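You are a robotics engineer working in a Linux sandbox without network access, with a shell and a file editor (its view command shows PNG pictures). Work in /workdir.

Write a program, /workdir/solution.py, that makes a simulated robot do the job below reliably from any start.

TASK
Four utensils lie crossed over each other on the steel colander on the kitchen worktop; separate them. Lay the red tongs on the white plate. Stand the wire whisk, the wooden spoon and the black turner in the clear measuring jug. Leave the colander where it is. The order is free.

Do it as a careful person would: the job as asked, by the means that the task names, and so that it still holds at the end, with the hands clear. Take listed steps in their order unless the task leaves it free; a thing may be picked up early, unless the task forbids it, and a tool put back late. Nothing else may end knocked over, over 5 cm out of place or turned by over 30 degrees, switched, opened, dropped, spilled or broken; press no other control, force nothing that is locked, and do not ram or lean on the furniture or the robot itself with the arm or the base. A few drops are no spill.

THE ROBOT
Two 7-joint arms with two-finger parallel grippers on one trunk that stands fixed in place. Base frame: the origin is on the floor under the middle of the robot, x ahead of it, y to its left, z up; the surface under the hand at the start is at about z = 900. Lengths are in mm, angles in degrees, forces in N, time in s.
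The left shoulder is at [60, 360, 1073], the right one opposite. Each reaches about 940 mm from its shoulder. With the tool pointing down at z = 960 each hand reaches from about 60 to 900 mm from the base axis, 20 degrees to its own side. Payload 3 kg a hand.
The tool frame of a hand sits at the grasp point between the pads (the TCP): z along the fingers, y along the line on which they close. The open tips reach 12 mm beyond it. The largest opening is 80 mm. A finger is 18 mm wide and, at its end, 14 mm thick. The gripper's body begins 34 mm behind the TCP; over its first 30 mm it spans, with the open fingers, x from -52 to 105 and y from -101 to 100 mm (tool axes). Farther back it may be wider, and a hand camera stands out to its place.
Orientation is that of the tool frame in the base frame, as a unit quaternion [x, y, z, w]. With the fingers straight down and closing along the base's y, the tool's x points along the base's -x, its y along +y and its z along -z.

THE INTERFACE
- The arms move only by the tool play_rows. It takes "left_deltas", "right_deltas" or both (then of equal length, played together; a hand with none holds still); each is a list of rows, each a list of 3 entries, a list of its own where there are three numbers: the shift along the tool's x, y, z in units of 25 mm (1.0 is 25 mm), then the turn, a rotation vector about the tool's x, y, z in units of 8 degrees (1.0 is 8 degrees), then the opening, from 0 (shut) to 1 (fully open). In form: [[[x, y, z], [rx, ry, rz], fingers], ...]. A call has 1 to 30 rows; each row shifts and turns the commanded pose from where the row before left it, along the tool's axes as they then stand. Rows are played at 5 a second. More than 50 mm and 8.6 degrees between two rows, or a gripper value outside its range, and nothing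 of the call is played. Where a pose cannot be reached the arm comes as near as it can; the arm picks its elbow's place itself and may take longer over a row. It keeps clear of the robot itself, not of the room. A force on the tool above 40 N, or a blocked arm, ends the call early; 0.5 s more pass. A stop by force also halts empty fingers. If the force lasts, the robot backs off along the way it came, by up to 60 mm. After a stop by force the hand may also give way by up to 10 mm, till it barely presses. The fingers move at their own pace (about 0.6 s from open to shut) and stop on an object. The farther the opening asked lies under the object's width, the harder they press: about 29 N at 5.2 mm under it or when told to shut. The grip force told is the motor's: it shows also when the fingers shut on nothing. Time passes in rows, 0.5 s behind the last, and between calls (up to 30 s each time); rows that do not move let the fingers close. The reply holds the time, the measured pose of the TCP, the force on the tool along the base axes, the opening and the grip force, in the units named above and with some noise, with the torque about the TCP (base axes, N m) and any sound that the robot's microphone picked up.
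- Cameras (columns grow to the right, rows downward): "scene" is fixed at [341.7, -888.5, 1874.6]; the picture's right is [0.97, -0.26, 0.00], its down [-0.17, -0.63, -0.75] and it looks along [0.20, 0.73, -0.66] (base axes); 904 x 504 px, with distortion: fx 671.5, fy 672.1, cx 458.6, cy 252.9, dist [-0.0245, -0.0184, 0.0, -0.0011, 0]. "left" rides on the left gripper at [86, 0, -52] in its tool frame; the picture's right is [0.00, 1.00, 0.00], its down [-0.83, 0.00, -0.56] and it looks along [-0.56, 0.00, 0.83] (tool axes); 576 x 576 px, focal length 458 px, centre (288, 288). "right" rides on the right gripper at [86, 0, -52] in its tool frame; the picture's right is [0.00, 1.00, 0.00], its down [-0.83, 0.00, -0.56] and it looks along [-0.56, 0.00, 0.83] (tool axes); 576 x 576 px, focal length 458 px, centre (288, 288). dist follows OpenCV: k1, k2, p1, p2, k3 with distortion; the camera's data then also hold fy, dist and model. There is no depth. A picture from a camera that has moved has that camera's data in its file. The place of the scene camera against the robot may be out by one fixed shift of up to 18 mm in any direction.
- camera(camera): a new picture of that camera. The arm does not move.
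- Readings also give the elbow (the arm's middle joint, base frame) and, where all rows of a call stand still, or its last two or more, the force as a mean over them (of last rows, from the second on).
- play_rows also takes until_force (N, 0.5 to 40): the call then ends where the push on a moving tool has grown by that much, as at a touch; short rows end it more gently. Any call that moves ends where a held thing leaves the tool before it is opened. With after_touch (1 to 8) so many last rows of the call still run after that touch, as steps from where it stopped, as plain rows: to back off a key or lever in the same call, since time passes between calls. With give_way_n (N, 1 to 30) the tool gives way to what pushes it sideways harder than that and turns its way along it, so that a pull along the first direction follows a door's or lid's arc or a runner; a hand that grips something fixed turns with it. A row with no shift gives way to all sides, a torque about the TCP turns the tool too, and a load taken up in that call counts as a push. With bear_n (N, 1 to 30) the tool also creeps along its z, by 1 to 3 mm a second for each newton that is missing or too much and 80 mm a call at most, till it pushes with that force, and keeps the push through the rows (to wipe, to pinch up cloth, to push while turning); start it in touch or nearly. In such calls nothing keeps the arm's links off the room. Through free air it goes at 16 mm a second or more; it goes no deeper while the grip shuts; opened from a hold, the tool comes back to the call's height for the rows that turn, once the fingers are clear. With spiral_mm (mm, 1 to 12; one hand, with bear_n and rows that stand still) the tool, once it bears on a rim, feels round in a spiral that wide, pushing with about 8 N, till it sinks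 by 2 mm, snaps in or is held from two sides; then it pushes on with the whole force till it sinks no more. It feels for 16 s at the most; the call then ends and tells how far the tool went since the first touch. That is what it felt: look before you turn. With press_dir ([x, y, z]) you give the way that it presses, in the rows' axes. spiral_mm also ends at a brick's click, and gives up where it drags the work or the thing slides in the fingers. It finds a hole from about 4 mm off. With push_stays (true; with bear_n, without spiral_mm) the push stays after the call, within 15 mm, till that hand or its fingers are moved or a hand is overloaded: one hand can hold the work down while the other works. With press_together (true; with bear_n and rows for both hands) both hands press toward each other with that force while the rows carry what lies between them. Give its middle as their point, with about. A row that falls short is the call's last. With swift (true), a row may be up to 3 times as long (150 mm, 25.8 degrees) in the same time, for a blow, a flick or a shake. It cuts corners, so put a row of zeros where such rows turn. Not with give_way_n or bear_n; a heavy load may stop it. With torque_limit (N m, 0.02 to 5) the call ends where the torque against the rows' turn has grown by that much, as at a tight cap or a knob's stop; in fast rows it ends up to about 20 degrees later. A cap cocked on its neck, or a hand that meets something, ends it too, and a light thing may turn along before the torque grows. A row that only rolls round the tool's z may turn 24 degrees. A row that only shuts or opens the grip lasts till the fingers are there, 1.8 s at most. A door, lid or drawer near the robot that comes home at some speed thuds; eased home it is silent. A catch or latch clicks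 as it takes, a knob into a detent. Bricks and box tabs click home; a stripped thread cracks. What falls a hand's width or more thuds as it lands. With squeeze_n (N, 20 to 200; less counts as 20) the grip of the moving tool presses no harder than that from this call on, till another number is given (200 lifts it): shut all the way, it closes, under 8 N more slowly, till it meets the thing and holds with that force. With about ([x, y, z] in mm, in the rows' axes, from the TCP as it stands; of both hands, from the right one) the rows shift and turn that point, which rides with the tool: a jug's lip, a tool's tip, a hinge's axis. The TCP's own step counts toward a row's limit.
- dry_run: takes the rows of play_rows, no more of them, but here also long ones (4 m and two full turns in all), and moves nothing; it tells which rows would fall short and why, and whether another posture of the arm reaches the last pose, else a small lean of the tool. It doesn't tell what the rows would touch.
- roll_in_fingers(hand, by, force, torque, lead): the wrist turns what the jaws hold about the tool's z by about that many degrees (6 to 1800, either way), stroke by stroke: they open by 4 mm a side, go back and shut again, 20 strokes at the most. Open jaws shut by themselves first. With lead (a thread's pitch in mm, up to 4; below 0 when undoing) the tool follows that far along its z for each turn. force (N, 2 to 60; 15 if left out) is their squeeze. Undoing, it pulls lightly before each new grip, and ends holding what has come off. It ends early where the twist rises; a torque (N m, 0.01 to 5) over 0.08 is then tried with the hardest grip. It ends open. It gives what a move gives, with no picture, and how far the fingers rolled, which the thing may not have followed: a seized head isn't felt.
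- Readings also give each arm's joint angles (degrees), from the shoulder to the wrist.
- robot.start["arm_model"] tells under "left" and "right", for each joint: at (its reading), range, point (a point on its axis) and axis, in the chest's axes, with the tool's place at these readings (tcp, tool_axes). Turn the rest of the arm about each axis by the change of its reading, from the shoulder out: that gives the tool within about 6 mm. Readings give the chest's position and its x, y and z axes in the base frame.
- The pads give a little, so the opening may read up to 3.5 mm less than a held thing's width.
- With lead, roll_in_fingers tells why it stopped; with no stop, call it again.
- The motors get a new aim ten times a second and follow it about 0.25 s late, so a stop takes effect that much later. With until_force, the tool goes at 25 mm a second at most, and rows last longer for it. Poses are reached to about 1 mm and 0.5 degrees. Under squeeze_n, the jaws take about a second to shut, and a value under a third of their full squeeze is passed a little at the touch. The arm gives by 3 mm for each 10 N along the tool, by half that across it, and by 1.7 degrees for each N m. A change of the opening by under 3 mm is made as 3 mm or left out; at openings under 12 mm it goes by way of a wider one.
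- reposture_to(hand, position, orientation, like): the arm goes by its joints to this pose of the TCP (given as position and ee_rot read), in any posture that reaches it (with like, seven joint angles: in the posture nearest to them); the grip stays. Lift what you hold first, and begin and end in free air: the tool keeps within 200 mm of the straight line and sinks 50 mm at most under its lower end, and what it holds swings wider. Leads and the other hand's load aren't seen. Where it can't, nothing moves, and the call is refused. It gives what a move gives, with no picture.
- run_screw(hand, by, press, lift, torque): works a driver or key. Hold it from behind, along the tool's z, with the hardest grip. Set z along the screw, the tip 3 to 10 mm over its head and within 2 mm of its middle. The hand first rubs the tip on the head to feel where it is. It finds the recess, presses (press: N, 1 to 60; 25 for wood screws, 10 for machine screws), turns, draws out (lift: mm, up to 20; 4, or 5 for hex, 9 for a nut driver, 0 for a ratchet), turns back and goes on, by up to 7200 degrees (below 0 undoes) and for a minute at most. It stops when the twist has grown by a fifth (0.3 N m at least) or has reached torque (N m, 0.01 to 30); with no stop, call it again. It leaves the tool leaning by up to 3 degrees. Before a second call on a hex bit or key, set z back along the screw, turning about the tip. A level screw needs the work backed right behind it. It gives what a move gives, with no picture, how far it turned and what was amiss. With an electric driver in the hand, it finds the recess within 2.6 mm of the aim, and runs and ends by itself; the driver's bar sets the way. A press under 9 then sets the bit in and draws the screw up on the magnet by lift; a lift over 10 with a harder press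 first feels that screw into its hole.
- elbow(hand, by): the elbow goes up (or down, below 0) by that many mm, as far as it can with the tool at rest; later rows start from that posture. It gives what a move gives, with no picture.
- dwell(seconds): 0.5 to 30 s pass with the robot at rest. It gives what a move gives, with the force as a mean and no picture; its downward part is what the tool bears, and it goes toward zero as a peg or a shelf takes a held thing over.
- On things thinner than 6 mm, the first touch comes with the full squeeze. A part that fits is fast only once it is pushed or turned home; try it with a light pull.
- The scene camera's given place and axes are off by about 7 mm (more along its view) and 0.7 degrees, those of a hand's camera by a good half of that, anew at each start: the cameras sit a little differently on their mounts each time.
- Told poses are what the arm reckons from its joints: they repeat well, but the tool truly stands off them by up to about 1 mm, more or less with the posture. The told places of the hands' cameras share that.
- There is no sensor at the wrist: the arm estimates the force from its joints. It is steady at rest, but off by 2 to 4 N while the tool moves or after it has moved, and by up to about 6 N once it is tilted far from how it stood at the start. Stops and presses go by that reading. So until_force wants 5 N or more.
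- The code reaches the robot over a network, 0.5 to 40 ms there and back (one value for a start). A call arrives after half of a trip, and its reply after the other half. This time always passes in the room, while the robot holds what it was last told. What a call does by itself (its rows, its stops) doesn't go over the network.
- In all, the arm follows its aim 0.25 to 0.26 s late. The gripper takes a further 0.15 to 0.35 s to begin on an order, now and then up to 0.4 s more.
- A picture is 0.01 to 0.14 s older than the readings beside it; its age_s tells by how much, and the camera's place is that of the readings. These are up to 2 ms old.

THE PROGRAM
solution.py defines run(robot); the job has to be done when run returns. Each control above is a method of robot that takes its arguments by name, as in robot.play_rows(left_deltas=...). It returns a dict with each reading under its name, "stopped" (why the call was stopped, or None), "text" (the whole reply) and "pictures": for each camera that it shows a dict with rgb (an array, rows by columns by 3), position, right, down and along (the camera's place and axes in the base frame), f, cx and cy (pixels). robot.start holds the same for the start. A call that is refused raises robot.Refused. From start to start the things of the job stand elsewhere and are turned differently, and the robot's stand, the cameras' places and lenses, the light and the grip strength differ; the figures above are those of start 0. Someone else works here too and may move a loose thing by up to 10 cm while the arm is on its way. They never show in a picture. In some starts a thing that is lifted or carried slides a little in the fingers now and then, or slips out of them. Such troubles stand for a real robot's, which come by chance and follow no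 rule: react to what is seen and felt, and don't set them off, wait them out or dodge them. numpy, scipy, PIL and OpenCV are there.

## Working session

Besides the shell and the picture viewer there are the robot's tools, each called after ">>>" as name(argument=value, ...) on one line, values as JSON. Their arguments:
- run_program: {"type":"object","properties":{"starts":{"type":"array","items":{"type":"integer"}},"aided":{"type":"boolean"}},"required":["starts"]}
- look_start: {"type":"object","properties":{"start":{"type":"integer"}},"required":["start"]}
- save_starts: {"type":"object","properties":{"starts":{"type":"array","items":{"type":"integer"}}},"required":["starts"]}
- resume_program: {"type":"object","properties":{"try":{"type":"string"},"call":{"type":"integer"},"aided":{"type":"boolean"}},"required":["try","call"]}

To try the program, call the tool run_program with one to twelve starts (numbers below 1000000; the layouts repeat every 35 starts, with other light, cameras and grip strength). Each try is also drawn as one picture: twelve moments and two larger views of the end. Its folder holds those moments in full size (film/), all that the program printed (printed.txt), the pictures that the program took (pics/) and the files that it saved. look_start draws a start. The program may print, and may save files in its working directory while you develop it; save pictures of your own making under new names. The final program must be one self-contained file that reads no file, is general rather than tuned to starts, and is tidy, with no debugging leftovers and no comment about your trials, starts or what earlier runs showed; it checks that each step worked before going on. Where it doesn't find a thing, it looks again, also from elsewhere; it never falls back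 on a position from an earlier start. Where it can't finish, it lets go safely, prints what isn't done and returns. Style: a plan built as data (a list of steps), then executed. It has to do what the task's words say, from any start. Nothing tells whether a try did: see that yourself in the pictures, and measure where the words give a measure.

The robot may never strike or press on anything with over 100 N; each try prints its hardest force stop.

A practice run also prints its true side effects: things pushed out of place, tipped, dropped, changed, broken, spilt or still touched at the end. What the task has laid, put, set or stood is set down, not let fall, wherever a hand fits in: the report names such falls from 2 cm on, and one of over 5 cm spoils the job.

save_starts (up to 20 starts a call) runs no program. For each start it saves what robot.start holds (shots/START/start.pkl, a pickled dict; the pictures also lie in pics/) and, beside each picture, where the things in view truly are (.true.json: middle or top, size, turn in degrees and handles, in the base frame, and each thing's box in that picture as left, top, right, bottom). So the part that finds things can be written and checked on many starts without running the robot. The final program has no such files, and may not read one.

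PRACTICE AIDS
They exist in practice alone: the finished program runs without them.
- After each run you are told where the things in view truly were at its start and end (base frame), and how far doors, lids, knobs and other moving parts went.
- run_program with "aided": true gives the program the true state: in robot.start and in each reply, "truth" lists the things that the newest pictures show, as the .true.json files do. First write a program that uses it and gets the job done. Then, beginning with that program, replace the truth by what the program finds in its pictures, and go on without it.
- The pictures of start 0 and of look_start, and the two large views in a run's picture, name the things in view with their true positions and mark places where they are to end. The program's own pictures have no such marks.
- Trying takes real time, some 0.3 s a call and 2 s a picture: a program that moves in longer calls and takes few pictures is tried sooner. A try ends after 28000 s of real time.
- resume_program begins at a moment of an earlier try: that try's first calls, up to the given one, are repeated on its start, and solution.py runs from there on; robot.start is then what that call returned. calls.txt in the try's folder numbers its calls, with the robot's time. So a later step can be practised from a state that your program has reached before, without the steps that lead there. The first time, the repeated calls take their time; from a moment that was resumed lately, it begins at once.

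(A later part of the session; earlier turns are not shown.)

```bash
cd /workdir && cat src/p5_rig.py src/p6_views.py
```

```text
# ---------------------------------------------------------------------------------- driving the robot

class Rig:
    """The robot: its latest readings, and moves that report what went wrong."""

    def __init__(self, robot):
        self.robot, self.now = robot, robot.start
        self.arms = {hand: Arm(hand, robot.start) for hand in HANDS}
        self.asked = {hand: 80.0 for hand in HANDS}         # the opening that each hand is told to keep
        self.mounts = {}                                    # the pose of each camera on what carries it
        for name in CAMERAS:
            picture = robot.start["pictures"][name]
            axes = np.column_stack([picture["right"], picture["down"], picture["along"]])
            self.mounts[name] = inverse(self.carrier(name)) @ pose(picture["position"], axes)

    def joints(self, hand):
        return np.array(self.now[hand + "_joint angles"], float)

    def tool(self, hand):
        return pose(self.now[hand + "_position"], Rotation.from_quat(self.now[hand + "_ee_rot"]).as_matrix())

    def carrier(self, camera):
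        return self.tool(camera) if camera in HANDS else pose()

    def camera(self, name):
        return self.carrier(name) @ self.mounts[name]

    def width(self, hand):
        return self.now[hand + "_grip_width"]

    def body(self, hand, joints=None, opening=80.0, spare=25.0):
        """Balls round a whole arm, with some room to spare."""
        links, tool = self.arms[hand].balls(self.joints(hand) if joints is None else joints)
        return np.concatenate([np.column_stack([links, LINK_RADII]), placed(hand_balls(opening), tool)]) + [0, 0, 0, spare]

    def play(self, hand, rows, **options):
        for first in range(0, len(rows), 30):
            self.now = self.robot.play_rows(**{hand + "_deltas": rows[first:first + 30]}, **options)
            if self.now["stopped"]:
                break
        return self.now["stopped"]

    def glide(self, hand, target, speed=70.0, **options):
        """Move the tool in a straight line; gives the reason if it was stopped on the way."""
        start = self.tool(hand)
        shift = target[:3, 3] - start[:3, 3]
        twist = Rotation.from_matrix(start[:3, :3].T @ target[:3, :3]).as_rotvec()
        count = int(max(np.linalg.norm(shift) * 5 / speed, np.degrees(np.linalg.norm(twist)) / 5)) + 1
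        rows = [[(Rotation.from_rotvec(-twist * i / count).apply(shift @ start[:3, :3]) / count / 25).tolist(),
                 (np.degrees(twist) / count / 8).tolist(), self.asked[hand] / 80] for i in range(count)]
        return self.play(hand, rows, **options)

    def fingers(self, hand, *openings):
        self.asked[hand] = openings[-1]
        self.play(hand, [[[0, 0, 0], [0, 0, 0], w / 80] for w in (*openings, openings[-1])])

    def swing(self, hand, corners, stride):
        """Follow a joint path; gives the reason if it was stopped on the way."""
        for a, b in zip(corners, corners[1:]):
            for joints in np.linspace(a, b, int(joint_distance(a, b) / stride) + 2)[1:]:
                tool = self.arms[hand].tool(joints)
                self.now = self.robot.reposture_to(
                    hand=hand, position=tool[:3, 3].tolist(), like=joints.tolist(),
                    orientation=Rotation.from_matrix(tool[:3, :3]).as_quat().tolist())
                if self.now["stopped"]:
                    return self.now["stopped"]
        return None

# ---------------------------------------------------------------------------------- outlines

def trace(corners, reach=0.0, weight=1.0, step=14.0):
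    """A line through corners (x, y, z, three half axes, angle), cut into short pieces.

    A corner is that point of its ellipsoid which, to the eye, stands out farthest at that angle from the shape's axis.
    Colours are compared reach mm to either side of the line.  The thing lies on the line's right.
    """
    corners = np.array([(*corner, 0, 0, 0, 0)[:7] for corner in corners], float)
    change = np.diff(corners, axis=0)
    counts = np.maximum(np.linalg.norm(change[:, :3], axis=1) / step, np.abs(change[:, 6]) / 24)
    rows = np.concatenate([np.linspace(a, b, max(round(count), 1), endpoint=False)
                           for a, b, count in zip(corners, corners[1:], counts)] + [corners[-1:]])
    return np.column_stack([rows, np.full(len(rows), reach), weight * (np.arange(len(rows)) < len(rows) - 1)])


def both_sides(corners, *options, **more):
    """A line, and its mirror image about the shape's axis."""
    line = trace(corners, *options, **more)
    back = line[::-1] * [1, -1, 1, 1, 1, 1, -1, 1, 1]
    back[:, 8] = line[:, 8]
    return np.concatenate([line, back])


def arc(radius, height, count, *options, start=180, end=0):
    return both_sides(radius * heading(np.linspace(start, end, count + 1)) + height * UP, *options, step=np.inf)


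@dataclass
class Tint:
    """A colour in hues, how much it varies, and how small a step toward it counts in full."""
    colour: tuple
    spread: tuple
    step: float = 1.0
    strict: float = 0.5     # what it costs if the thing is not of this colour


class Shape:
    """How a thing looks.  freedom: the shifts and turns, in its own frame, that move its outline by about 1 mm."""

    def __init__(self, tint, freedom, *lines, axis=(1, 0, 0)):
        rows = np.concatenate(lines).astype(np.float32)
        self.tint, self.freedom, self.axis = tint, np.array(freedom, float), np.array(axis, np.float32)
        self.centres, self.radii, self.angles = rows[:, :3], rows[:, 3:6], np.radians(rows[:, 6:7])
        self.reach, self.weights = rows[:-1, 7], rows[:-1, 8] / rows[:, 8].sum()
        side = np.where(self.radii.any(1), rows[:, 6], rows[:, 1] - rows[:, 1].mean())
        self.sides = np.column_stack([side[:-1] + side[1:] > 0, side[:-1] + side[1:] <= 0]).astype(np.float32)
        self.middle = (self.centres.min(0) + self.centres.max(0)) / 2

    def seen_from(self, eyes):
        """The corners as each eye sees them, and how squarely it does."""
        sight = unit(self.centres - eyes[:, None])
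        lengthwise = sight @ self.axis
        way = (np.cos(self.angles) * (self.axis - lengthwise[..., None] * sight)
               + np.sin(self.angles) * (sight @ np.cross(self.axis, np.eye(3, dtype=np.float32))))
        square = np.where(self.radii.any(1), np.minimum(4 * (1 - lengthwise ** 2), 1), 1)
        return self.centres + self.radii * unit(self.radii * way), square


def tongs_shape(spread):
    def arm(x, side, *rest):
        return (x, side * (4.0 + spread * (x - 18) / 255), 0, *rest)

    lines = [both_sides([(13, 0, 0, 8, 8, 3, 180), (13, 0, 0, 8, 8, 3, 120)], 1.5)]
    for s in (-1, 1):
        for sense in (1, -1):
            lines += [trace([arm(x, s, *radii, sense * angle) for x, *radii, angle in corners][::sense], reach, step=21)
                      for reach, corners in (
                          (2, [(44, 0, 2.5, 9.5, 90), (190, 0, 2, 9.5, 90)]), (0, [(191, 0, 1.5, 7, 90), (232, 0, 1.5, 6, 90)]),
                          (2.5, [(259, 28, 4, 15, angle) for angle in (130, 105, 90, 75, 50, 0)]))]
    return Shape(Tint((-1.35, 1.2, 0.72), (0.6, 0.3, 0.35)), (1.4, 1, 1, 1.5, 0.5, 0.5), *lines)


def balloon(share, weight):
    return both_sides([(x, 0, 0, long * share ** 0.3, share * r, share * r, angle) for x, long, r, angle in (
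        (130, 0, 5.5, 90), (152, 0, 10, 90), (180, 0, 18, 90), (204, 0, 24, 90), (230, 53, 27, 93), (230, 53, 27, 78),
        (230, 53, 27, 60), (230, 53, 27, 36))], 0, weight)


BLACK = Tint((-1.7, 0.08, 0.1), (0.5, 0.22, 0.25))
PAD_LINES = ([(2.5, 40, 12.3), (6, 40, 12.2), (8.5, 49.5, 10.5), (8.5, 49.6, -4.8)], [(8.5, 49.6, -4.8), (8.5, 40.2, -4.8)],
             [(-7.9, 40, 5.9), (-7.7, 40, 9.1), (-5.6, 40, 11.6), (-1.6, 40, 12.2)],
             [(8.5, 48.3, -5), (-8.4, 48.2, -5), (-8.4, 40.1, -4.8), (-8.1, 40, 1.5)])
PADS = Shape(BLACK, (1, 1, 1, 0, 0, 0), *[both_sides(line, reach, step=2.2) for line, reach in zip(PAD_LINES, (0.8, 0, 0.8, 0.8))])
SHUT_TONGS = tongs_shape(1)
SHAPES = {
    "kitchen": Shape(Tint((-0.65, 0.21, 0.6), (0.7, 0.25, 0.25)), (1, 1, 0, 0, 0, 0.2), trace(
        [(9, 3, TOP), (9, WORKTOP[1], TOP), (*WORKTOP, TOP), (WORKTOP[0], 3, TOP), (9, 3, TOP)], 14, step=35)),
    "plate": Shape(Tint((-0.3, 0.03, 0.06), (0.5, 0.25, 0.22)), (1, 1, 0, 0, 0, 0), arc(114, PLATE_RIM - 3, 24, 9)),
    "colander": Shape(
        Tint((-0.9, 0.08, 0.12), (1.2, 0.25, 0.25), strict=0.2), (1, 1, 0, 0, 0, 0.7),
        arc(119.5, 1024, 24, 5), arc(113, 1024, 20, 0, 0.7),
        *[both_sides([(s * x, y, 1022) for x, y in ((120, 30), (136, 29), (144, 24), (146, 14), (146, 0))], step=8)
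          for s in (-1, 1)], axis=UP),
    "jug": Shape(
        Tint((-0.4, 0.0, 0.0), (2.0, 0.3, 0.3), step=0.3, strict=0), (1, 1, 0, 0, 0, 1.2),
        arc(59, JUG_RIM, 15, 4, start=140), both_sides([(-72, 0, 1044), (-69, 8, 1044), (-46, 37, 1045)], 4, step=10),
        arc(48, TOP + 3, 12, 4), both_sides([(0, 0, 908, 50, 50, 0, 90), (0, 0, 1030, 58, 58, 0, 90)], 4),
        both_sides([(62, 10, 1039), (82, 10, 1037), (94, 10, 1022), (96, 9, 930)], 0, 0.7), axis=UP),
    "tongs": tongs_shape(27),
    "whisk": Shape(
        Tint((-0.35, 0.04, 0.06), (0.9, 0.25, 0.22), strict=0.3), (1.4, 1, 1, 0, 0.5, 0.5),
        both_sides([(11, 0, 0, 1, 10, 10, 180), (11, 0, 0, 1, 10, 10, 90), (117, 0, 0, 0, 10, 10, 90)], 3, step=10),
        both_sides([(117, 0, 0, 5, 10, 10, 90), (117, 0, 0, 5, 10, 10, 45)], 2), balloon(1, 1), balloon(0.55, 0.4)),
    "spoon": Shape(
        Tint((-0.8, 0.42, 0.6), (0.7, 0.2, 0.3), step=0.5), (1.4, 1, 1, 3, 0.5, 0.5),
        both_sides([(5, 0, 0, 5, 6.3, 6.3, 180), (5, 0, 0, 5, 6.3, 6.3, 90), (214, 0, 0, 0, 6.3, 6.3, 90)], 3),
        both_sides([(258, 0, 1.5, 41, 24, 5, angle) for angle in (145, 125, 110, 97, 84, 70, 52, 28, 0)], 3)),
    "turner": Shape(
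        BLACK, (1.4, 1, 1, 2, 0.5, 0.5),
        both_sides([(10, 0, 0, 12, 12, 6, 180), (10, 0, 0, 12, 12, 6, 90), (55, 0, 1, 0, 11.5, 7, 90), (119, 0, 2, 0, 9, 6, 90)], 3),
        both_sides([(123, 0, 3.5, 0, 4.7, 2.5, 90), (160, 0, 5, 0, 4.7, 2.5, 90), (192, 0, 3, 0, 4.7, 2.5, 90),
                    (220, 0, -3, 0, 4.7, 2.5, 90)], 2),
        both_sides([(224, 7, -7), (228, 20, -7), (248, 32, -6), (270, 36, -5), (316, 37, -2), (325, 28, -2), (325, 0, -2)], 3)),
}


# ---------------------------------------------------------------------------------- pictures

def blurred(image, sigma):
    return cv2.GaussianBlur(image, (0, 0), sigma)


def sample(image, spots):
    """The image's values at spots (n, m), given as column + 1j * row; 0 outside."""
    spots = np.ascontiguousarray(spots, np.complex64)
    return cv2.remap(image, spots.view(np.float32).reshape(*spots.shape, 2), None, cv2.INTER_LINEAR)


def hues(rgb):
    """Lightness, redness and yellowness, on scales that a camera's gains only shift."""
    mix = np.array([(0.3, 0.45, 0.25), (1, -1, 0), (0.5, 0.5, -1)], np.float32)
    return np.log((rgb.astype(np.float32) + 20) / 275) @ mix.T


def thin_edges(colours):
    """Edges one pixel wide, as vectors: their strength, up to 1, at twice their angle."""
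    smooth = blurred(colours, 0.8)
    run = cv2.Sobel(smooth, -1, 0, 1, scale=1 / 8) - 1j * cv2.Sobel(smooth, -1, 1, 0, scale=1 / 8)
    double = (run * run).sum(-1)
    power = np.abs(double) + 1e-9
    rows, columns = np.indices(power.shape)
    across = 1j * np.sqrt(double / power)
    crest = np.all([power >= sample(power, columns + 1j * rows + side * across) for side in (-1, 1)], 0)
    edges = 1.4 * crest * double / (power + blurred(power, 3) + 0.008 ** 2 + 6 * np.median(power))
    return np.dstack([edges.real, edges.imag]).astype(np.float32)


class View:
    """A picture without its distortion, the pose of the camera that took it, and balls round the robot as it then stood."""

    def __init__(self, name, picture, camera, robot=np.zeros((0, 4))):
        self.name, self.camera, self.robot, self.focal = name, camera, robot, picture["f"]
        self.centre = complex(picture["cx"] - 0.5, picture["cy"] - 0.5)
        rgb = np.asarray(picture["rgb"])
        if picture.get("dist") is not None:
            lens, plain = (np.array([(self.focal, 0, self.centre.real), (0, fy, self.centre.imag), (0, 0, 1)])
                           for fy in (picture.get("fy", self.focal), self.focal))
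            source = cv2.initUndistortRectifyMap(lens, np.array(picture["dist"]), None, plain, rgb.shape[1::-1], cv2.CV_32FC1)
            rgb = cv2.remap(rgb, *source, cv2.INTER_CUBIC, borderMode=cv2.BORDER_REPLICATE)
        self.rgb, self.colours, self.edges = rgb, blurred(hues(rgb), 0.7), thin_edges(hues(rgb))
        self.glare = cv2.erode(cv2.inRange(rgb, (251, 201, 0), (255, 255, 255)), np.ones((9, 9), np.uint8)) > 0
        self.maps = {}

    def edges_at(self, spots, sigma):
        """The edges within about sigma pixels of the spots."""
        if sigma not in self.maps:
            wide = blurred(self.edges, sigma) * np.float32(sigma * 2.5)
            size = np.linalg.norm(wide, axis=-1, keepdims=True) + 1e-6
            self.maps[sigma] = (1000 * wide * np.tanh(size) / size).astype(np.int16)
        return sample(self.maps[sigma], spots) / np.float32(1000)

    def distance_at(self, spots, tint, sigma):
        """How far the colour at the spots is from the tint."""
        if (tint.colour, sigma) not in self.maps:
            off = (self.colours - np.float32(tint.colour)) / np.float32(tint.spread)
            self.maps[tint.colour, sigma] = cv2.convertScaleAbs(blurred(np.minimum(np.sqrt(dot(off, off)), 4), sigma / 2) * 60)
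        return sample(self.maps[tint.colour, sigma], spots) / np.float32(60)

    def project(self, seen):
        """The spots and depths of points given in the camera's frame."""
        depth = np.maximum(seen[..., 2], 1)
        return self.centre + (seen[..., 0] + 1j * seen[..., 1]) * (self.focal / depth), depth

    def cover(self, balls, kitchen):
        """For each pixel, the depth at which the furniture, the robot and these balls begin to hide things."""
        balls = np.concatenate([self.robot, balls])
        spots, depths = self.project(apply(inverse(self.camera), balls[:, :3]))
        image = np.full(self.rgb.shape[:2], 9999, np.float32)
        for i in np.argsort(-depths):
            if depths[i] > balls[i, 3] and abs(spots[i]) < 9999:
                cv2.circle(image, (round(spots[i].real), round(spots[i].imag)), round(self.focal * balls[i, 3] / depths[i]),
                           float(depths[i]), -1)
        if kitchen is not None:
            rows, columns = np.mgrid[4:image.shape[0]:8, 4:image.shape[1]:8]
            sights = np.dstack([columns - self.centre.real, rows - self.centre.imag, 0 * rows + self.focal]) / self.focal
            depths = free_sight(kitchen, self.camera[:3, 3], sights @ self.camera[:3, :3].T).astype(np.float32)
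            image = np.minimum(image, cv2.resize(depths, image.shape[::-1], interpolation=cv2.INTER_LINEAR))
        image[self.glare] = 0
        return image

    def pieces(self, shape, poses):
        """The pieces of the shape's outline at each pose: their spots, directions, depths and weights."""
        local = (inverse(self.camera) @ poses).astype(np.float32)
        corners, square = shape.seen_from(-(local[:, None, :3, 3] @ local[:, :3, :3])[:, 0])
        spots, depth = self.project(corners @ np.swapaxes(local[:, :3, :3], 1, 2) + local[:, None, :3, 3])
        run = np.diff(spots, axis=1)
        return spots[:, :-1] + run / 2, run / (np.abs(run) + 1e-6), depth[:, 1:], square[:, 1:] * shape.weights

    def evidence(self, shape, poses, tolerance, cover):
        """For each pose and each side of the outline: how well the picture bears it out, and how much of it it shows.

        Both come to 1 at most for the two sides together; what is far away counts less.
        """
        spots, run, depth, weight = self.pieces(shape, poses)
        weight *= ((sample(cover, spots) > depth) & (depth > 40)) * np.minimum(500 / depth, 1)
        sigma = 1.7 * 2 ** (min(round(np.log2(1 + (tolerance * self.focal / np.median(depth[::7]) / 1.7) ** 2)), 6) / 2)
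        edge, double = self.edges_at(spots, sigma), run * run
        edge = edge[..., 0] * double.real + edge[..., 1] * double.imag
        inward = 1j * run * np.maximum(shape.reach * self.focal / depth, np.float32(0.7 * sigma))
        inside, outside = (self.distance_at(spots + side * inward, shape.tint, sigma) for side in (1, -1))
        colour = np.tanh((outside - inside) / shape.tint.step) / 2 - shape.tint.strict * np.clip(inside - 1.3, 0, 1)
        return np.array([weight * np.where(shape.reach > 0, edge / 2 + colour, edge), weight]) @ shape.sides


def nudges(steps, pivot=np.zeros(3)):
    """Poses from steps (..., 6): a shift, and a rotation vector in degrees about the pivot."""
    rotation = Rotation.from_rotvec(steps[..., 3:].reshape(-1, 3), degrees=True).as_matrix().reshape(*steps.shape[:-1], 3, 3)
    return pose(steps[..., :3] + pivot - rotation @ pivot, rotation)


def climb(rate, spread, rng, rounds=12, count=150):
    """The step for which rate(steps) is highest, sought by drawing steps ever closer round the best."""
    middle, scatter = np.zeros(len(spread)), np.diag(spread)
    for _ in range(rounds):
        steps = middle + rng.normal(size=(count, len(scatter))) @ scatter
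        best = steps[np.argsort(-rate(steps))[:count // 7]]
        middle, scatter = best.mean(0), (best - middle) / len(best) ** 0.5
    return middle
```

```bash
cd /workdir && cat src/p7_eyes.py
```

```text
def no_bias(_):
    return 0.0


class Match:
    """Fits a shape to several views at once.  bias(poses) adds what is known beforehand to their evidence."""

    def __init__(self, shape, views, rng, blockers=np.zeros((0, 4)), kitchen=None):
        self.shape, self.rng = shape, rng
        self.views = [(view, view.cover(blockers, kitchen)) for view in views]

    def evidence(self, poses, tolerance):
        """The evidence of all views for each pose."""
        return in_batches(lambda some: sum(view.evidence(self.shape, some, tolerance, cover)[0].sum(1)
                                           for view, cover in self.views), poses, 1200)

    def around(self, at, size, count):
        """Poses scattered round at."""
        steps = self.rng.normal(size=at.shape[:-2] + (count, 6)) * self.shape.freedom * size
        steps[..., 0, :] = 0
        return at[..., None, :, :] @ nudges(steps, self.shape.middle)

    def search(self, poses, tolerance, keep, bias=no_bias):
        """Let the best of the poses improve step by step, ever fewer of them, till one is left."""
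        poses, finest = poses[np.argsort(-self.evidence(poses, tolerance))[:keep]], tolerance / 4
        while len(poses) > 1:
            tried = self.around(poses, tolerance / 2, int(np.clip(2400 / len(poses), 16, 60)))
            flat = tried.reshape(-1, 4, 4)
            scores = (self.evidence(flat, tolerance) + bias(flat)).reshape(len(poses), -1)
            best = np.argsort(-scores.max(1))[:int(0.55 * len(poses))]
            poses, tolerance = tried[best, scores.argmax(1)[best]], max(0.8 * tolerance, finest)
        return self.polish(poses[0], tolerance, bias)

    def polish(self, at, tolerance, bias):
        """The best pose close to at, turned any way round the shape's axis."""
        def rate(poses):
            return self.evidence(poses, tolerance) + bias(poses)

        if self.shape.freedom[3:] @ self.shape.axis:
            spun = at @ nudges(np.outer(np.arange(0, 360, 4), np.append([0, 0, 0], self.shape.axis)))
            at = spun[rate(spun).argmax()]
        for tolerance in (tolerance, 0.4 * tolerance):
            step = climb(lambda steps: rate(at @ nudges(steps, self.shape.middle)), self.shape.freedom * tolerance, self.rng)
            at = at @ nudges(step, self.shape.middle)
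        return at

    def finding(self, at, bias=no_bias):
        score, shown = sum(view.evidence(self.shape, at[None], 1.0, cover)[:, 0] for view, cover in self.views)
        overall = score.sum() / (shown.sum() + 0.1)
        return Finding(at, score.sum() + np.sum(bias(at[None])), shown.sum(), ((score + 0.1 * overall) / (shown + 0.1)).min())

    def find(self, poses, tolerance, keep, bias=no_bias):
        return self.finding(self.search(poses, tolerance, keep, bias), bias)


@dataclass
class Finding:
    at: np.ndarray
    score: float            # evidence and bias, to compare findings by
    shown: float            # how much of the outline the views show: 1 for all of it in one near view
    quality: float          # evidence for what is shown, on the outline's weaker side

    @property
    def certainty(self):
        return min(self.quality, self.score / (self.shown + 0.5))


# ---------------------------------------------------------------------------------- where things may be

def nearness(old, stations, weight):
    """A bias for poses whose stations (distance along the axis, leeway) stay where they were."""
    points, leeway = np.outer([s[0] for s in stations], [1, 0, 0]), np.array([s[1] for s in stations])

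    def bias(poses):
        square = ((apply(poses, points) - apply(old, points)) ** 2).sum(-1)
        spin = 1 - poses[:, :3, 1] @ old[:3, 1]
        return -weight * ((square / (square + leeway ** 2)).sum(-1) + np.minimum(8 * spin, 1.2))
    return bias


def support(name, obstacles):
    """A bias for poses in which both halves of the utensil rest on something."""
    balls = UTENSILS[name].balls
    halves = balls[balls[:, 0] < UTENSILS[name].balance], balls[balls[:, 0] >= UTENSILS[name].balance]

    def bias(poses):
        gaps = np.array([obstacles.gap_at(poses, half) for half in halves])
        middle = apply(inverse(obstacles.kitchen) @ poses, np.array([(UTENSILS[name].balance, 0, 0)]))[:, 0]
        on_brink = (middle[:, 0] < WORKTOP[0] + 18) & (middle[:, 2] < TOP + 30)
        return -sum(weight * gaps ** 2 / (gaps ** 2 + size ** 2) for weight, size in ((0.08, 3), (0.15, 18))).sum(0) - on_brink
    return bias


def spots_on_top(kitchen, count, rng):
    return apply(kitchen, rng.uniform((WORKTOP[0] + 25, -1100, 0), (-30, -30, 0), (count, 3)))


def spots_round(centre, radius, count, rng):
    return centre + radius * np.sqrt(rng.random((count, 1))) * heading(rng.uniform(0, 360, count))


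def lying(name, middles, rng):
    """Poses of a utensil that lies about level, its middle at these points."""
    count, utensil = len(middles), UTENSILS[name]
    spin = rng.normal(0, 6, count) + 180 * (name == "turner") * (rng.random(count) < 0.2)
    rotation = turn("ZYX", rng.uniform(0, 360, count), rng.normal(-utensil.slope, 1.5, count), spin)
    return pose(middles, rotation) @ pose((-utensil.length / 2, 0, 0))


def leaning(name, centre, wall, reach, count, rng, upended=0.35):
    """Poses of a utensil that leans on a vessel's rim, one end resting within reach of its centre."""
    foot = spots_round(centre, reach, count, rng)
    foot[:, 2] = np.interp(np.hypot(*(foot - centre).T[:2]), *wall.T, right=TOP) + 7
    axis = unit(centre + (wall[-1, 0] - 5) * heading(rng.uniform(0, 360, count)) + (wall[-1, 1] + 6) * UP - foot)
    head_down = rng.random((count, 1)) < upended
    foot, axis = foot + head_down * UTENSILS[name].length * axis, np.where(head_down, -axis, axis)
    return pose(foot, turn("ZYX", np.degrees(np.arctan2(axis[:, 1], axis[:, 0])), -np.degrees(np.arcsin(axis[:, 2])),
                           rng.uniform(0, 360, count)))


def guesses(name, layout, rng):
    """Groups of poses that a thing may have, the likeliest group first."""
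    if name in VESSELS:
        yield pose(spots_on_top(layout.kitchen, 30000, rng), turn("z", rng.uniform(0, 360, 30000)))
        return
    centres = {vessel: layout.things[vessel][:3, 3] for vessel in VESSELS if vessel in layout.things}
    if "colander" in centres:
        yield lying(name, spots_round(centres["colander"], 135, 40000, rng) + rng.uniform(1029, 1053, (40000, 1)) * UP, rng)
    if "jug" in centres:
        yield leaning(name, centres["jug"], JUG_WALL, JUG_FOOT - 6, 15000, rng)
    if "plate" in centres:
        yield np.concatenate([lying(name, spots_round(centres["plate"], 110, 20000, rng) + (PLATE_RIM + 10) * UP, rng),
                              leaning(name, centres["plate"], PLATE_WALL, 300, 15000, rng)])
    yield lying(name, spots_on_top(layout.kitchen, 120000, rng) + (TOP + 8 + 2.5 * UTENSILS[name].slope) * UP, rng)
    if "colander" in centres:
        yield np.concatenate([leaning(name, centres["colander"], COLANDER_WALL, reach, 40000, rng) for reach in (110, 340)])


def displaced(name, at, count, rng):
    """Poses of a thing that has been pushed a little way."""
    middle = apply(at, SHAPES[name].middle[None])[0] * [1, 1, 0]
    return pose(spots_round(middle, 115, count, rng), turn("z", rng.normal(0, 20, count))) @ shifted(at, -middle)


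def apart(name, one, other):
    """How far a thing's ends are in one pose from where they are in another."""
    ends = (0, UTENSILS[name].length if name in UTENSILS else 0)
    return np.linalg.norm(on_axis(one, *ends) - on_axis(other, *ends), axis=1).max()


def tidied(name, at):
    """A utensil's pose with z as far up as its symmetry allows, and at rest on the worktop if it all but is."""
    if name not in UTENSILS:
        return at
    if name == "whisk":
        at = at @ pose(rotation=turn("x", np.degrees(np.arctan2(-at[2, 1], at[2, 2]))))
    elif name != "turner" and at[2, 2] < 0:
        at = at @ pose(rotation=turn("x", 180))
    balance = np.array([UTENSILS[name].balance, 0, 0])
    roll, pitch = grid(np.arange(-12, 13, 3) * (name != "whisk"), np.arange(-3, 3.1, 0.25))
    rested = resting(name, at @ nudges(np.column_stack([np.zeros((len(roll), 3)), roll, pitch, 0 * roll]), balance), TOP)
    lowest = rested[apply(rested, balance[None])[:, 0, 2].argmin()]
    return lowest if apart(name, at, lowest) < 9 else at


# ---------------------------------------------------------------------------------- the eyes

LOOKING_ORDER = ("colander", "plate", "jug", "spoon", "turner", "tongs", "whisk")     # what bears others comes first
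GOOD_QUALITY = {"kitchen": 0.15, "colander": 0.15, "plate": 0.35, "jug": 0.16,
                "spoon": 0.16, "turner": 0.13, "tongs": 0.16, "whisk": 0.26}
COLANDER_SHELL = np.array([(*r * heading(way)[:2], z, 13) for r, z in ((60, 925), (80, 945), (93, 968), (101, 990), (104, 1010))
                           for way in np.arange(0.0, 360, 11)])


def either_way(name, match, found, bias):
    """The finding, or a better one with the utensil end for end."""
    if name not in UTENSILS:
        return found
    turned = found.at @ pose((UTENSILS[name].length, 0, 0), turn("z", 180))
    slid = turned @ pose(np.outer(np.arange(-60, 61, 20), (1, 0, 0)))
    other = match.find(match.around(slid, 10, 400).reshape(-1, 4, 4), 6, 30, bias)
    return other if other.score > 1.05 * found.score else found


class Eyes:
    """Keeps the layout up to date with what the cameras show."""

    def __init__(self, rig, layout):
        self.rig, self.layout = rig, layout
        self.rng = np.random.default_rng(0)
        self.views = []
        self.seen = set()           # the things that the latest views bear out
        self.missed = set()         # those that they would show, but do not
        self.carried = {}           # the pose of a utensil that is in a hand
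        for hand in HANDS:
            self.calibrate(hand, View(hand, rig.robot.start["pictures"][hand], rig.camera(hand)))

    def calibrate(self, hand, view):
        """Find where a hand's camera really sits from how it shows the open fingers."""
        match = Match(PADS, [view], self.rng)
        pads = match.find(match.around(self.rig.tool(hand), 6, 20000), 0.8, 60)
        if pads.quality > 0.2:
            self.rig.mounts[hand] = inverse(pads.at) @ view.camera

    def add_views(self, cameras=CAMERAS):
        robot = np.concatenate([self.rig.body(hand, opening=self.rig.width(hand), spare=0) for hand in HANDS])
        self.views += [View(name, self.rig.robot.camera(camera=name)["pictures"][name], self.rig.camera(name), robot)
                       for name in cameras]

    def renew_views(self):
        self.views, self.carried = [], {}
        self.seen.clear()
        self.missed.clear()
        self.add_views()

    def match(self, name, views=None, shape=None):
        """A match for the thing that takes no account of what other things hide."""
        blockers = [np.zeros((0, 4))]
        for other, at in {**self.layout.things, **self.carried}.items():
            if other != name and other in UTENSILS:
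                blockers.append(placed(UTENSILS[other].balls, at))
            elif other != name and other == "colander":
                blockers.append(placed(COLANDER_SHELL, at))
        return Match(shape or SHAPES[name], views or self.views, self.rng, np.concatenate(blockers),
                     None if name == "kitchen" else self.layout.kitchen)

    def bias(self, name):
        if name not in UTENSILS:
            return no_bias
        return support(name, surroundings(self.layout, LOOKING_ORDER[LOOKING_ORDER.index(name):]))

    def find_kitchen(self):
        """Find the worktop before the robot, and with it how the scene camera really stands; gives whether it did."""
        count, near = 60000, self.match("kitchen", [view for view in self.views if view.name in HANDS])
        stands = pose(self.rng.uniform((-1450, -900, 0), (-750, 300, 0), (count, 3)), turn("z", self.rng.uniform(-70, 70, count)))
        rough = self.match("kitchen").search(inverse(stands), 24, 300)
        found = near.find(near.around(rough, 14, 4000), 8, 60)
        if found.score > GOOD_QUALITY["kitchen"]:
            self.layout.kitchen = found.at
            for tolerance in (16, 8, 4):
                self.align("scene", tolerance)
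        return self.layout.kitchen is not None

    def align(self, camera, tolerance):
        """Correct a camera's mount till its views show the known things where they are."""
        views = [view for view in self.views if view.name == camera]
        known = [(self.match(name, [view]), view.camera, at)
                 for name, at in {"kitchen": self.layout.kitchen, **self.layout.things}.items() for view in views]
        if camera in HANDS:
            fixed, spread = PADS.middle, np.array([0, 0, 0, 0.1, 0.1, 0.1])
        else:
            fixed, spread = apply(self.layout.kitchen, SHAPES["kitchen"].middle[None])[0], np.array([1, 1, 1.5, 0.06, 0.06, 0.06])
        pivot = apply(inverse(self.rig.mounts[camera]), fixed[None])[0]

        def rate(steps):
            back = inverse(nudges(steps * spread * tolerance, pivot))
            return (sum(match.evidence(eye @ back @ inverse(eye) @ at, tolerance) for match, eye, at in known)
                    - 0.005 * dot(steps, steps))

        change = nudges(climb(rate, np.ones(6), self.rng, 8, 100) * spread * tolerance, pivot)
        self.rig.mounts[camera] = self.rig.mounts[camera] @ change
        for view in views:
            view.camera = view.camera @ change

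    def adjust(self):
        """Make cameras and things agree, by turns."""
        for tolerance in (5, 3.5, 2.5, 2):
            for camera in CAMERAS:
                self.align(camera, tolerance)
            self.layout.kitchen = self.match("kitchen").polish(self.layout.kitchen, tolerance, no_bias)
            for name, at in self.layout.things.items():
                self.layout.things[name] = tidied(name, self.match(name).polish(at, tolerance, self.bias(name)))

    def update(self, names=LOOKING_ORDER):
        """Go over these things anew: forget what is plainly gone, and seek what is unknown or shows only faintly."""
        for name in sorted(names, key=LOOKING_ORDER.index):
            found = self.follow(name) if name in self.layout.things else None
            if name in self.missed:
                del self.layout.things[name]
            self.seek(name, found)

    def follow(self, name):
        """Find a thing about where it was."""
        old, good = self.layout.things[name], GOOD_QUALITY[name]
        match, bias = self.match(name), self.bias(name)
        stay = nearness(old, [(0, 5), (UTENSILS[name].length if name in UTENSILS else 0, 5)], 0.04)
        found = near = match.find(match.around(old, 4, 600), 4, 8, lambda poses: stay(poses) + bias(poses))
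        if near.quality < 1.6 * good and near.shown > 0.15:
            poses = [displaced(name, old, 6000, self.rng), match.around(old, 25, 6000)]
            if name in UTENSILS and old[2, 0] > 0.5 and "jug" in self.layout.things:
                poses.append(leaning(name, self.layout.things["jug"][:3, 3], JUG_WALL, JUG_FOOT - 6, 8000, self.rng, 0))
            wide = match.find(np.concatenate(poses), 7, 60, bias)
            if wide.certainty > good and wide.score > near.score + 0.15 * abs(near.score) + 0.4 * good:
                found = either_way(name, match, wide, bias)
        self.seen.discard(name)
        self.missed.discard(name)
        if found.quality > 0.7 * good:
            self.seen.add(name)
            before, after = match.evidence(np.array([old, found.at]), 4)
            if (found.shown > 0.7 and apart(name, old, found.at) < 6) or before < min(0.3 + 0.6 * found.shown, 0.75) * after:
                self.layout.things[name] = tidied(name, found.at)
        elif found.quality < good / 2 and found.shown > 0.6:
            self.missed.add(name)
        return found

    def seek(self, name, known):
        """Find a thing wherever it may be, unless a known finding is beyond doubt; then see which way round it is."""
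        match, bias, good, best = self.match(name), self.bias(name), GOOD_QUALITY[name], known
        for group in guesses(name, self.layout, self.rng):
            if best and best.certainty > 1.3 * good:
                break
            best = max(filter(None, (best, match.find(group, 8, 200, bias))), key=lambda found: found.score)
        best = either_way(name, match, best, bias)
        if best is not known and best.certainty > good:
            self.layout.things[name] = tidied(name, best.at)
            self.seen.add(name)
            self.missed.discard(name)

    def follow_all(self):
        for name in LOOKING_ORDER:
            if name in self.layout.things:
                self.follow(name)

    def find_in_hand(self, hand, name, in_hand):
        """The pose of a held utensil in the tool frame: as the views show it, else as it was."""
        match, tool = self.match(name, shape=SHUT_TONGS if name == "tongs" else None), self.rig.tool(hand)
        stay = nearness(tool @ in_hand, [(inverse(in_hand)[0, 3], 4), (0, 15), (UTENSILS[name].length, 15)], 0.04)
        steps = self.rng.normal(size=(12000, 6)) * (12, 1, 6, 5, 28, 5) * self.rng.random((12000, 1)) ** 0.7
        found = match.find(tool @ nudges(steps) @ in_hand, 5, 100, stay)
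        if found.quality > 0.5 * GOOD_QUALITY[name]:
            in_hand = realigned(in_hand, inverse(tool) @ found.at)
        self.carried = {name: tool @ in_hand}
        return in_hand
```

```bash
cd /workdir && cat src/p8_job.py
```

```text
# ---------------------------------------------------------------------------------- the job

GOALS = {"tongs": "plate", "whisk": "jug", "spoon": "jug", "turner": "jug"}
TOUCH = 10.0                # force at which a move near things is given up
SLIGHT = 14.0               # a change that moves the hand up to this far is made up for without planning anew
RINGS = {"colander": [(165, 1035)], "plate": [(145, 925)], "jug": [(55, 900), (95, 1045), (120, 1150)]}
SEARCH_SPOTS = [(-440, -450), (-440, -150), (-150, -150), (-150, -450), (-420, -800), (-170, -800)]     # kitchen frame


def slope_liking(best):
    """The cost of looking down at another slope than the best."""
    return lambda sights: ((np.degrees(np.arcsin(-sights[:, 2])) - best) / 25) ** 2


def rings(centre, sizes):
    """Points on level circles (radius, height) round a centre."""
    return centre + np.concatenate([radius * heading(np.arange(0, 360, 45.0)) + height * UP for radius, height in sizes])


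def stray(tool, planned):
    """The farthest that any part of the hand stands from where it was to be."""
    balls = hand_balls(40)[:, :3]
    return np.linalg.norm(apply(tool, balls) - apply(planned, balls), axis=1).max()


class Job:
    """The actions that a plan is made of.  Each raises Trouble if it did not work."""

    def __init__(self, robot):
        self.rig = Rig(robot)
        self.layout = Layout()
        self.eyes = Eyes(self.rig, self.layout)
        self.rng = np.random.default_rng(0)
        self.route = None           # how the present utensil is to be moved
        self.held = None            # its name, while it is in a hand
        self.in_hand = None         # its pose in the tool frame, as last seen
        self.way_back = None        # a hand that is in among the things, and the pose to which it can draw back
        self.in_doubt = True        # whether everything has to be looked at before work goes on
        self.failures = Counter()
        self.detours = Counter()    # how often each utensil was laid down for a new grasp
        self.bad_grasps = defaultdict(list)         # where along each utensil a grasp has failed

    # ------------------------------------------------------------------ moving

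    def holds(self, hand):
        return self.held is not None and hand == self.route.pick.hand

    def load(self, hand):
        """Balls round the hand and what it holds, in the tool frame."""
        if self.holds(hand):
            return np.concatenate([hand_balls(self.route.pick.grasp.width), held_balls(self.held, self.in_hand)])
        return hand_balls(self.rig.asked[hand])

    def body(self, hand):
        return np.concatenate([self.rig.body(hand), placed(self.load(hand), self.rig.tool(hand)) + [0, 0, 0, 10]])

    def path(self, hand, goal, berth):
        obstacles = surroundings(self.layout, extra=[self.body(OTHER[hand]) + [0, 0, 0, berth]])
        held = (self.held, self.in_hand) if self.holds(hand) else None
        return safe_path(self.rig.arms[hand], self.rig.joints(hand), goal, obstacles, self.load(hand), self.rng, held)

    def travel(self, hand, goals):
        """Go to the first of these postures to which there is a way; gives whether there was one."""
        for berth in (0, 30, 60):
            path = next(filter(None, (self.path(hand, goal, berth) for goal in goals[:4])), None)
            if path is None:
                break
            try:
                self.check_move(hand, self.rig.swing(hand, path, 35 - berth / 3))
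                return True
            except self.rig.robot.Refused:
                continue
        return False

    def enter(self, visit):
        if not self.travel(visit.hand, [visit.entry]):
            raise Trouble(f"no way for the {visit.hand} arm")
        self.way_back = visit.hand, self.rig.tool(visit.hand)

    def glide(self, hand, target, **options):
        self.check_move(hand, self.rig.glide(hand, target, **options))

    def check_move(self, hand, stopped):
        if self.holds(hand) and self.rig.width(hand) < 3:
            name, self.held = self.held, None
            self.way_back = self.way_back and (hand, backed(self.rig.tool(hand), APPROACH))
            raise Trouble(f"the {name} slipped out of the fingers")
        if stopped:
            raise Trouble(f"the {hand} arm was stopped: {stopped}")

    def release(self, at):
        """Open as wide as there is room for and draw back, leaving the utensil to come to rest at this pose."""
        hand, opening = self.route.pick.hand, self.route.pick.grasp.opening
        way_out, obstacles = backed(self.rig.tool(hand), np.linspace([0], [APPROACH], 4)), surroundings(self.layout)
        while opening < 80 and obstacles.gap_at(way_out, finger_balls(opening + 4)).min() > 5:
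            opening += 4
        self.layout.things[self.held], self.held, self.way_back = at, None, None
        self.rig.fingers(hand, opening)
        self.glide(hand, way_out[-1], speed=40)

    # ------------------------------------------------------------------ looking

    def place_of(self, name):
        if name not in self.layout.things:
            raise Trouble(f"the {name} is not in sight")
        return self.layout.things[name]

    def look(self, *needed):
        """Follow all things in new pictures.  Those needed must not have gone from where they were."""
        self.eyes.renew_views()
        if self.held:
            self.in_hand = self.eyes.find_in_hand(self.route.pick.hand, self.held, self.in_hand)
        self.eyes.follow_all()
        for name in self.eyes.missed.intersection(needed):
            raise Trouble(f"the {name} is no longer where it was")

    def outline(self, vessel):
        """Points that span a vessel and what lies on it or stands in it."""
        return rings(self.place_of(vessel)[:3, 3], RINGS[vessel])

    def nearer_hand(self, points):
        return min(HANDS, key=lambda hand: np.linalg.norm(self.rig.arms[hand].shoulder - points.mean(0)))

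    def watch(self, hand, points, liking, keep_out=()):
        """Bring the hand's camera to where it shows the points, clear of the balls keep_out; gives whether it got there."""
        if self.rig.asked[hand] < 80 and surroundings(self.layout).gap_at(self.rig.tool(hand), finger_balls(80)) > 8:
            self.rig.fingers(hand, 80)
        others = [self.body(OTHER[hand]), *keep_out]
        blockers = np.concatenate(keep_out or others) - [0, 0, 0, 25]
        if "colander" in self.layout.things:
            blockers = np.concatenate([blockers, placed(COLANDER_BULK, self.layout.things["colander"])])
        obstacles = surroundings(self.layout, extra=[balls + [0, 0, 0, 25] for balls in others])
        return self.travel(hand, look_postures(self.rig.arms[hand], self.rig.mounts[hand], points, blockers, liking,
                                               obstacles, self.rig.joints(hand)))

    def second_opinion(self, hand, points):
        """Look at the points from another side than the other hand does."""
        other = unit(points.mean(0) - self.rig.camera(OTHER[hand])[:3, 3])
        self.watch(hand, points, lambda sights: slope_liking(55)(sights) + 4 * shortfall(angle_between(sights, other), 70))

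    def post_observer(self, name):
        """Let the idle hand watch what is left of the route, out of the other's way."""
        pick, place, places = self.route.pick, self.route.place, self.route.places
        arm, held = self.rig.arms[place.hand], held_balls(name, place.grasp.in_hand)
        keep_out = [self.rig.body(place.hand, joints) for joints in (place.entry, place.exit)]
        keep_out.append(placed(held, arm.tool(place.entry)) * [1, 1, 1, 0] + [0, 0, 0, 25])
        length, lying = UTENSILS[name].length, place.at
        points = [on_axis(lying, 0, 70, 140), on_axis(shifted(lying, places.rise * UP), 0, 70, 140, length)]
        if not self.held:
            keep_out.append(self.rig.body(pick.hand, pick.entry))
            points.append(on_axis(self.place_of(name), 0, length / 2, length))

        def liking(sights):
            return slope_liking(48)(sights) + 3 * shortfall(np.abs(sights @ place.tool[:3, 1]), 0.7) * (places.where == "jug")

        idle = OTHER[place.hand]
        self.watch(idle, np.concatenate(points), liking, keep_out)
        body = self.rig.body(idle, spare=0)
        if (ball_gap(body[:, :3], np.concatenate(keep_out)) < body[:, 3]).any():
            raise Trouble(f"the {idle} arm cannot make way")

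    def look_around(self, names):
        """Look from elsewhere for as long as any of these things is missing."""
        for spot in apply(self.layout.kitchen, np.column_stack([SEARCH_SPOTS, np.zeros(len(SEARCH_SPOTS))])):
            missing = [name for name in names if name not in self.layout.things]
            if not missing:
                return
            points = rings(spot, [(170, TOP)])
            hand = self.nearer_hand(points)
            self.watch(hand, points, slope_liking(65))
            self.eyes.add_views([hand, "scene"])
            self.eyes.update(missing)

    def find_kitchen(self):
        """Find the worktop; if need be, the hands turn where they are to show more."""
        starts = {hand: self.rig.tool(hand) for hand in HANDS}
        for twist in (0, 30, -30):
            if twist:
                for hand in HANDS:
                    self.glide(hand, starts[hand] @ pose(rotation=turn("z", twist)), until_force=TOUCH)
                self.eyes.add_views()
            if self.eyes.find_kitchen():
                return
        raise Trouble("the worktop is not in sight")

    # ------------------------------------------------------------------ actions

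    def back_off(self):
        """Draw a hand that is in among the things back the way it came."""
        if self.way_back:
            (hand, tool), self.way_back = self.way_back, None
            if not self.held:
                self.rig.fingers(hand, self.route.pick.grasp.opening)
            self.glide(hand, tool, until_force=2 * TOUCH)

    def survey(self):
        """Find everything: the vessels from afar, then the utensils from close by."""
        self.eyes.renew_views()
        if self.layout.kitchen is None:
            self.find_kitchen()
        self.eyes.update(VESSELS)
        self.look_around(VESSELS)
        jug, colander = self.outline("jug"), self.outline("colander")
        hand = self.nearer_hand(jug)
        if any(goal == "jug" and self.is_done(name) for name, goal in GOALS.items()):
            self.watch(hand, jug, slope_liking(55))
            self.second_opinion(OTHER[hand], jug)
            self.eyes.add_views([OTHER[hand]])
        else:
            self.watch(hand, jug[:16], slope_liking(70))
        self.watch(OTHER[hand], colander, slope_liking(55))
        self.eyes.add_views(HANDS)
        self.second_opinion(hand, colander)
        self.eyes.add_views([hand])
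        self.eyes.update()
        self.eyes.adjust()
        self.look_around([name for name in LOOKING_ORDER if not self.failures[name] > 2])
        self.in_doubt = False

    def goal_places(self, name):
        for vessel in VESSELS:
            self.place_of(vessel)
        later = [other for other in self.left_to_do() if other != name and other in self.layout.things]
        return goal_places(name, self.layout, self.rig.arms, later)

    def choose_route(self, name):
        """Choose a grasp and a place: at the goal if a grasp serves for that, else on a spare spot."""
        self.place_of(name)
        routes = transfers(self.rig.arms, name, self.layout, self.goal_places(name), not self.detours[name],
                           self.bad_grasps[name])
        if not routes:
            self.failures[name] += 1
            raise Change(f"no hand can take the {name} now")
        self.route = routes[0]

    def grasp_for(self, places):
        """The grasp to reckon with.  A utensil that hangs down in the fingers swings back as it is laid flat."""
        grasp, along = self.route.pick.grasp, inverse(self.in_hand)[0, 3]
        slide = on_axis(self.in_hand, along)[0] - on_axis(grasp.in_hand, along)[0]
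        return replace(grasp, in_hand=self.in_hand if places.where == "jug" else shifted(grasp.in_hand, slide))

    def choose_place(self, name):
        """Choose anew where to set the held utensil down: at its goal if the grasp allows, else on a spare spot."""
        hand = self.route.pick.hand
        choices = [self.goal_places(name), spare_places(name, self.layout, self.rig.arms.values())]
        for places in choices[::-1] if self.failures[name] > 1 + 2 * self.detours[name] else choices:
            grasp = self.grasp_for(places)
            places.rise += apart(name, grasp.in_hand, self.in_hand)
            visits = place_options(self.rig.arms[hand], name, grasp, places, surroundings(self.layout), self.rig.joints(hand))
            if visits:
                self.route = replace(self.route, place=visits[0], places=places)
                return self.post_observer(name)
        raise Trouble(f"no place for the {name} as it is held")

    def approach(self, name):
        """Bring the open hand before the utensil, and correct the grasp by what is seen from there."""
        pick = self.route.pick
        self.post_observer(name)
        self.rig.fingers(pick.hand, pick.grasp.opening)
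        self.enter(pick)
        self.look(name)
        at = realigned(pick.at, self.place_of(name))
        tool = at @ inverse(pick.grasp.in_hand)
        room = grasping_gap(tool[None], [pick.grasp], name == "tongs", surroundings(self.layout, (name,)))[0]
        if stray(tool, pick.tool) > SLIGHT or room < -1:
            self.way_back = None
            raise Change(f"the {name} does not lie as it seemed to")
        self.route.pick = replace(pick, at=at, tool=tool, leave=shifted(tool, (pick.leave - pick.tool)[:3, 3]))

    def take(self, name):
        """Grasp the utensil and lift it, the higher for as long as it sinks in the fingers."""
        pick, hand = self.route.pick, self.route.pick.hand
        self.bad_grasps[name].append(pick.grasp.along)
        self.glide(hand, backed(pick.tool, APPROACH - 12))
        self.glide(hand, pick.tool, until_force=TOUCH)
        self.rig.fingers(hand, 0)
        if self.rig.width(hand) < 3:
            raise Trouble(f"the fingers shut on nothing at the {name}")
        self.held, self.in_hand = name, pick.grasp.in_hand
        del self.layout.things[name]
        self.glide(hand, pick.leave, speed=40)
        self.way_back = None
        for _ in range(3):
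            obstacles, before = surroundings(self.layout, extra=[self.body(OTHER[hand])]), self.in_hand
            self.glide(hand, headroom(self.rig.arms[hand], self.rig.joints(hand), obstacles, self.load(hand)))
            self.look()
            if angle_between(self.in_hand[:3, 0], before[:3, 0]) < 6:
                break
        self.bad_grasps[name].pop()

    def drift(self):
        """How far the vessel for which the route is bound has moved since the route was chosen."""
        places = self.route.places
        return self.place_of(places.where)[:3, 3] - places.centre if places.where in VESSELS else np.zeros(3)

    def aim(self, name):
        """The tool pose at which to let go, or None if the utensil or its goal is too far from what was planned."""
        place, places = self.route.place, self.route.places
        at, in_hand = shifted(place.at, self.drift()), self.grasp_for(places).in_hand
        way_down = shifted(at, np.outer(np.linspace(0.2, 1, 5), places.rise * UP))
        room = surroundings(self.layout, (places.where,)).gap_at(way_down, UTENSILS[name].balls).min()
        tool, sag = at @ inverse(in_hand), apart(name, in_hand, self.in_hand)
        return tool if stray(tool, place.tool) <= SLIGHT and room > -3 and sag < places.rise - 45 else None

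    def line_up(self, name):
        """Bring the held utensil part of the way down onto its place; gives the tool pose at which to let go."""
        hand = self.route.pick.hand
        for _ in range(6):
            if self.aim(name) is None:
                self.back_off()
                self.choose_place(name)
            self.enter(self.route.place)
            where, rise = self.route.places.where, self.route.places.rise * UP
            self.look(where)
            if (tool := self.aim(name)) is None:
                continue
            self.way_back = hand, shifted(tool, rise)
            self.glide(hand, shifted(tool, rise))
            self.glide(hand, shifted(tool, 0.6 * rise), until_force=TOUCH)
            self.look(where)
            if (tool := self.aim(name)) is not None:
                return tool
        raise Trouble(f"the {name} could not be lined up")

    def put(self, name):
        tool = self.line_up(name)
        hand, places = self.route.pick.hand, self.route.places
        self.glide(hand, shifted(tool, 0.5 * places.rise * UP), until_force=TOUCH)
        stopped = self.rig.glide(hand, tool, until_force=TOUCH)
        self.check_move(hand, stopped if stray(self.rig.tool(hand), tool) > SLIGHT else None)
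        at = shifted(self.route.place.at, self.drift())
        if places.where == "jug":
            at = settled(name, self.place_of("jug"), lean_way(self.place_of("jug"), at))
        self.release(at)
        self.detours[name] += places.where not in VESSELS
        self.look()

    def inspect(self, name):
        """Look from close by at the utensil that was set down, and see whether it is at its goal."""
        place, where = self.route.place, self.route.places.where
        points = self.outline(where) if where in VESSELS else on_axis(place.at, -40, UTENSILS[name].length + 40)
        self.second_opinion(place.hand, points)
        self.look(*GOALS)
        if name not in self.eyes.seen or (where in VESSELS and not self.is_done(name)):
            raise Trouble(f"the {name} is not seen at the {where}")
        if where not in VESSELS:
            raise Change(f"the {name} was laid down for a new grasp")

    def let_go(self):
        """If nothing better can be done with a held utensil: lower it till it touches something, and open."""
        if self.held:
            hand = self.route.pick.hand
            self.rig.glide(hand, shifted(self.rig.tool(hand), (TOP - self.rig.tool(hand)[2, 3]) * UP), until_force=TOUCH)
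            self.release(self.rig.tool(hand) @ self.in_hand)

    def withdraw(self):
        """Take any hand that is still close to something away from it."""
        for hand in HANDS if "colander" in self.layout.things else ():
            if full_gap(self.rig.arms[hand], self.rig.joints(hand), surroundings(self.layout), self.load(hand)) < 20:
                self.watch(hand, self.outline("colander"), slope_liking(60))

    # ------------------------------------------------------------------ the state of the job

    def is_done(self, name):
        at, vessel = self.layout.things.get(name), self.layout.things.get(GOALS[name])
        if at is None or vessel is None:
            return False
        end, middle = on_axis(at, 0, UTENSILS[name].length / 2) - vessel[:3, 3]
        if GOALS[name] == "plate":
            return np.hypot(*middle[:2]) < 0.55 * PLATE_RADIUS and middle[2] < PLATE_RIM + 35
        return np.hypot(*end[:2]) < JUG_MOUTH and end[2] < JUG_FLOOR + 45 and angle_between(at[:3, 0], UP) < 45

    def left_to_do(self):
        return [name for name in GOALS if not self.is_done(name)]

    def lies_under(self, name, other):
        """Whether lifting the one utensil would lift the other."""
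        things = self.layout.things
        if name == other or name not in things or other not in things:
            return False
        own, others = (placed(UTENSILS[n].balls, things[n]) for n in (name, other))
        above, below = ((ball_gap(own[:, :3] + height * UP, others) - own[:, 3]).min() for height in (18, -18))
        return above < min(0, below)


# ---------------------------------------------------------------------------------- the plan

ROUNDS = 30                 # how often a plan may be made
PATIENCE = 5                # how often one utensil, or the survey, may fail


@dataclass
class Step:
    action: str             # a method of Job
    name: str = None        # the utensil that it deals with


ENDING = [Step("back_off"), Step("let_go"), Step("withdraw")]


def build_plan(job):
    """The steps still to do.  Utensils that lie on top come first; those that gave trouble wait."""
    if job.held:
        steps = [Step("back_off")] + [Step(action, job.held) for action in ("choose_place", "put", "inspect")]
        return steps if job.failures[job.held] <= PATIENCE else ENDING
    if job.in_doubt:
        return [Step("back_off"), Step("survey")] if job.failures[None] < PATIENCE else []
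    given_up = [name for name in job.left_to_do() if job.failures[name] >= PATIENCE]
    waiting = [name for name in job.left_to_do() if not any(name == other or job.lies_under(name, other) for other in given_up)]
    plan = []
    while waiting:
        name = min(waiting, key=lambda n: (any(job.lies_under(n, other) for other in waiting), job.failures[n]))
        waiting.remove(name)
        plan += [Step(action, name) for action in ("choose_route", "approach", "take", "put", "inspect")]
    return plan


def execute(job, plan):
    """Do the steps in order, till one does not work."""
    for step in plan:
        try:
            getattr(job, step.action)(*filter(None, [step.name]))
        except Change as change:
            print(f"Planning anew: {change}.")
            return
        except (Trouble, job.rig.robot.Refused) as trouble:
            print(f"Trouble in {step.action}: {trouble}.")
            job.failures[step.name] += 1
            job.in_doubt = True
            return


def run(robot):
    job = Job(robot)
    for _ in range(ROUNDS):
        plan = build_plan(job)
        if not plan:
            break
        execute(job, plan)
    for step in ENDING:
        execute(job, [step])
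    left = job.left_to_do()
    print("Not done: " + ", ".join(f"{name} to the {GOALS[name]}" for name in left) if left else "All four utensils are in place.")
```

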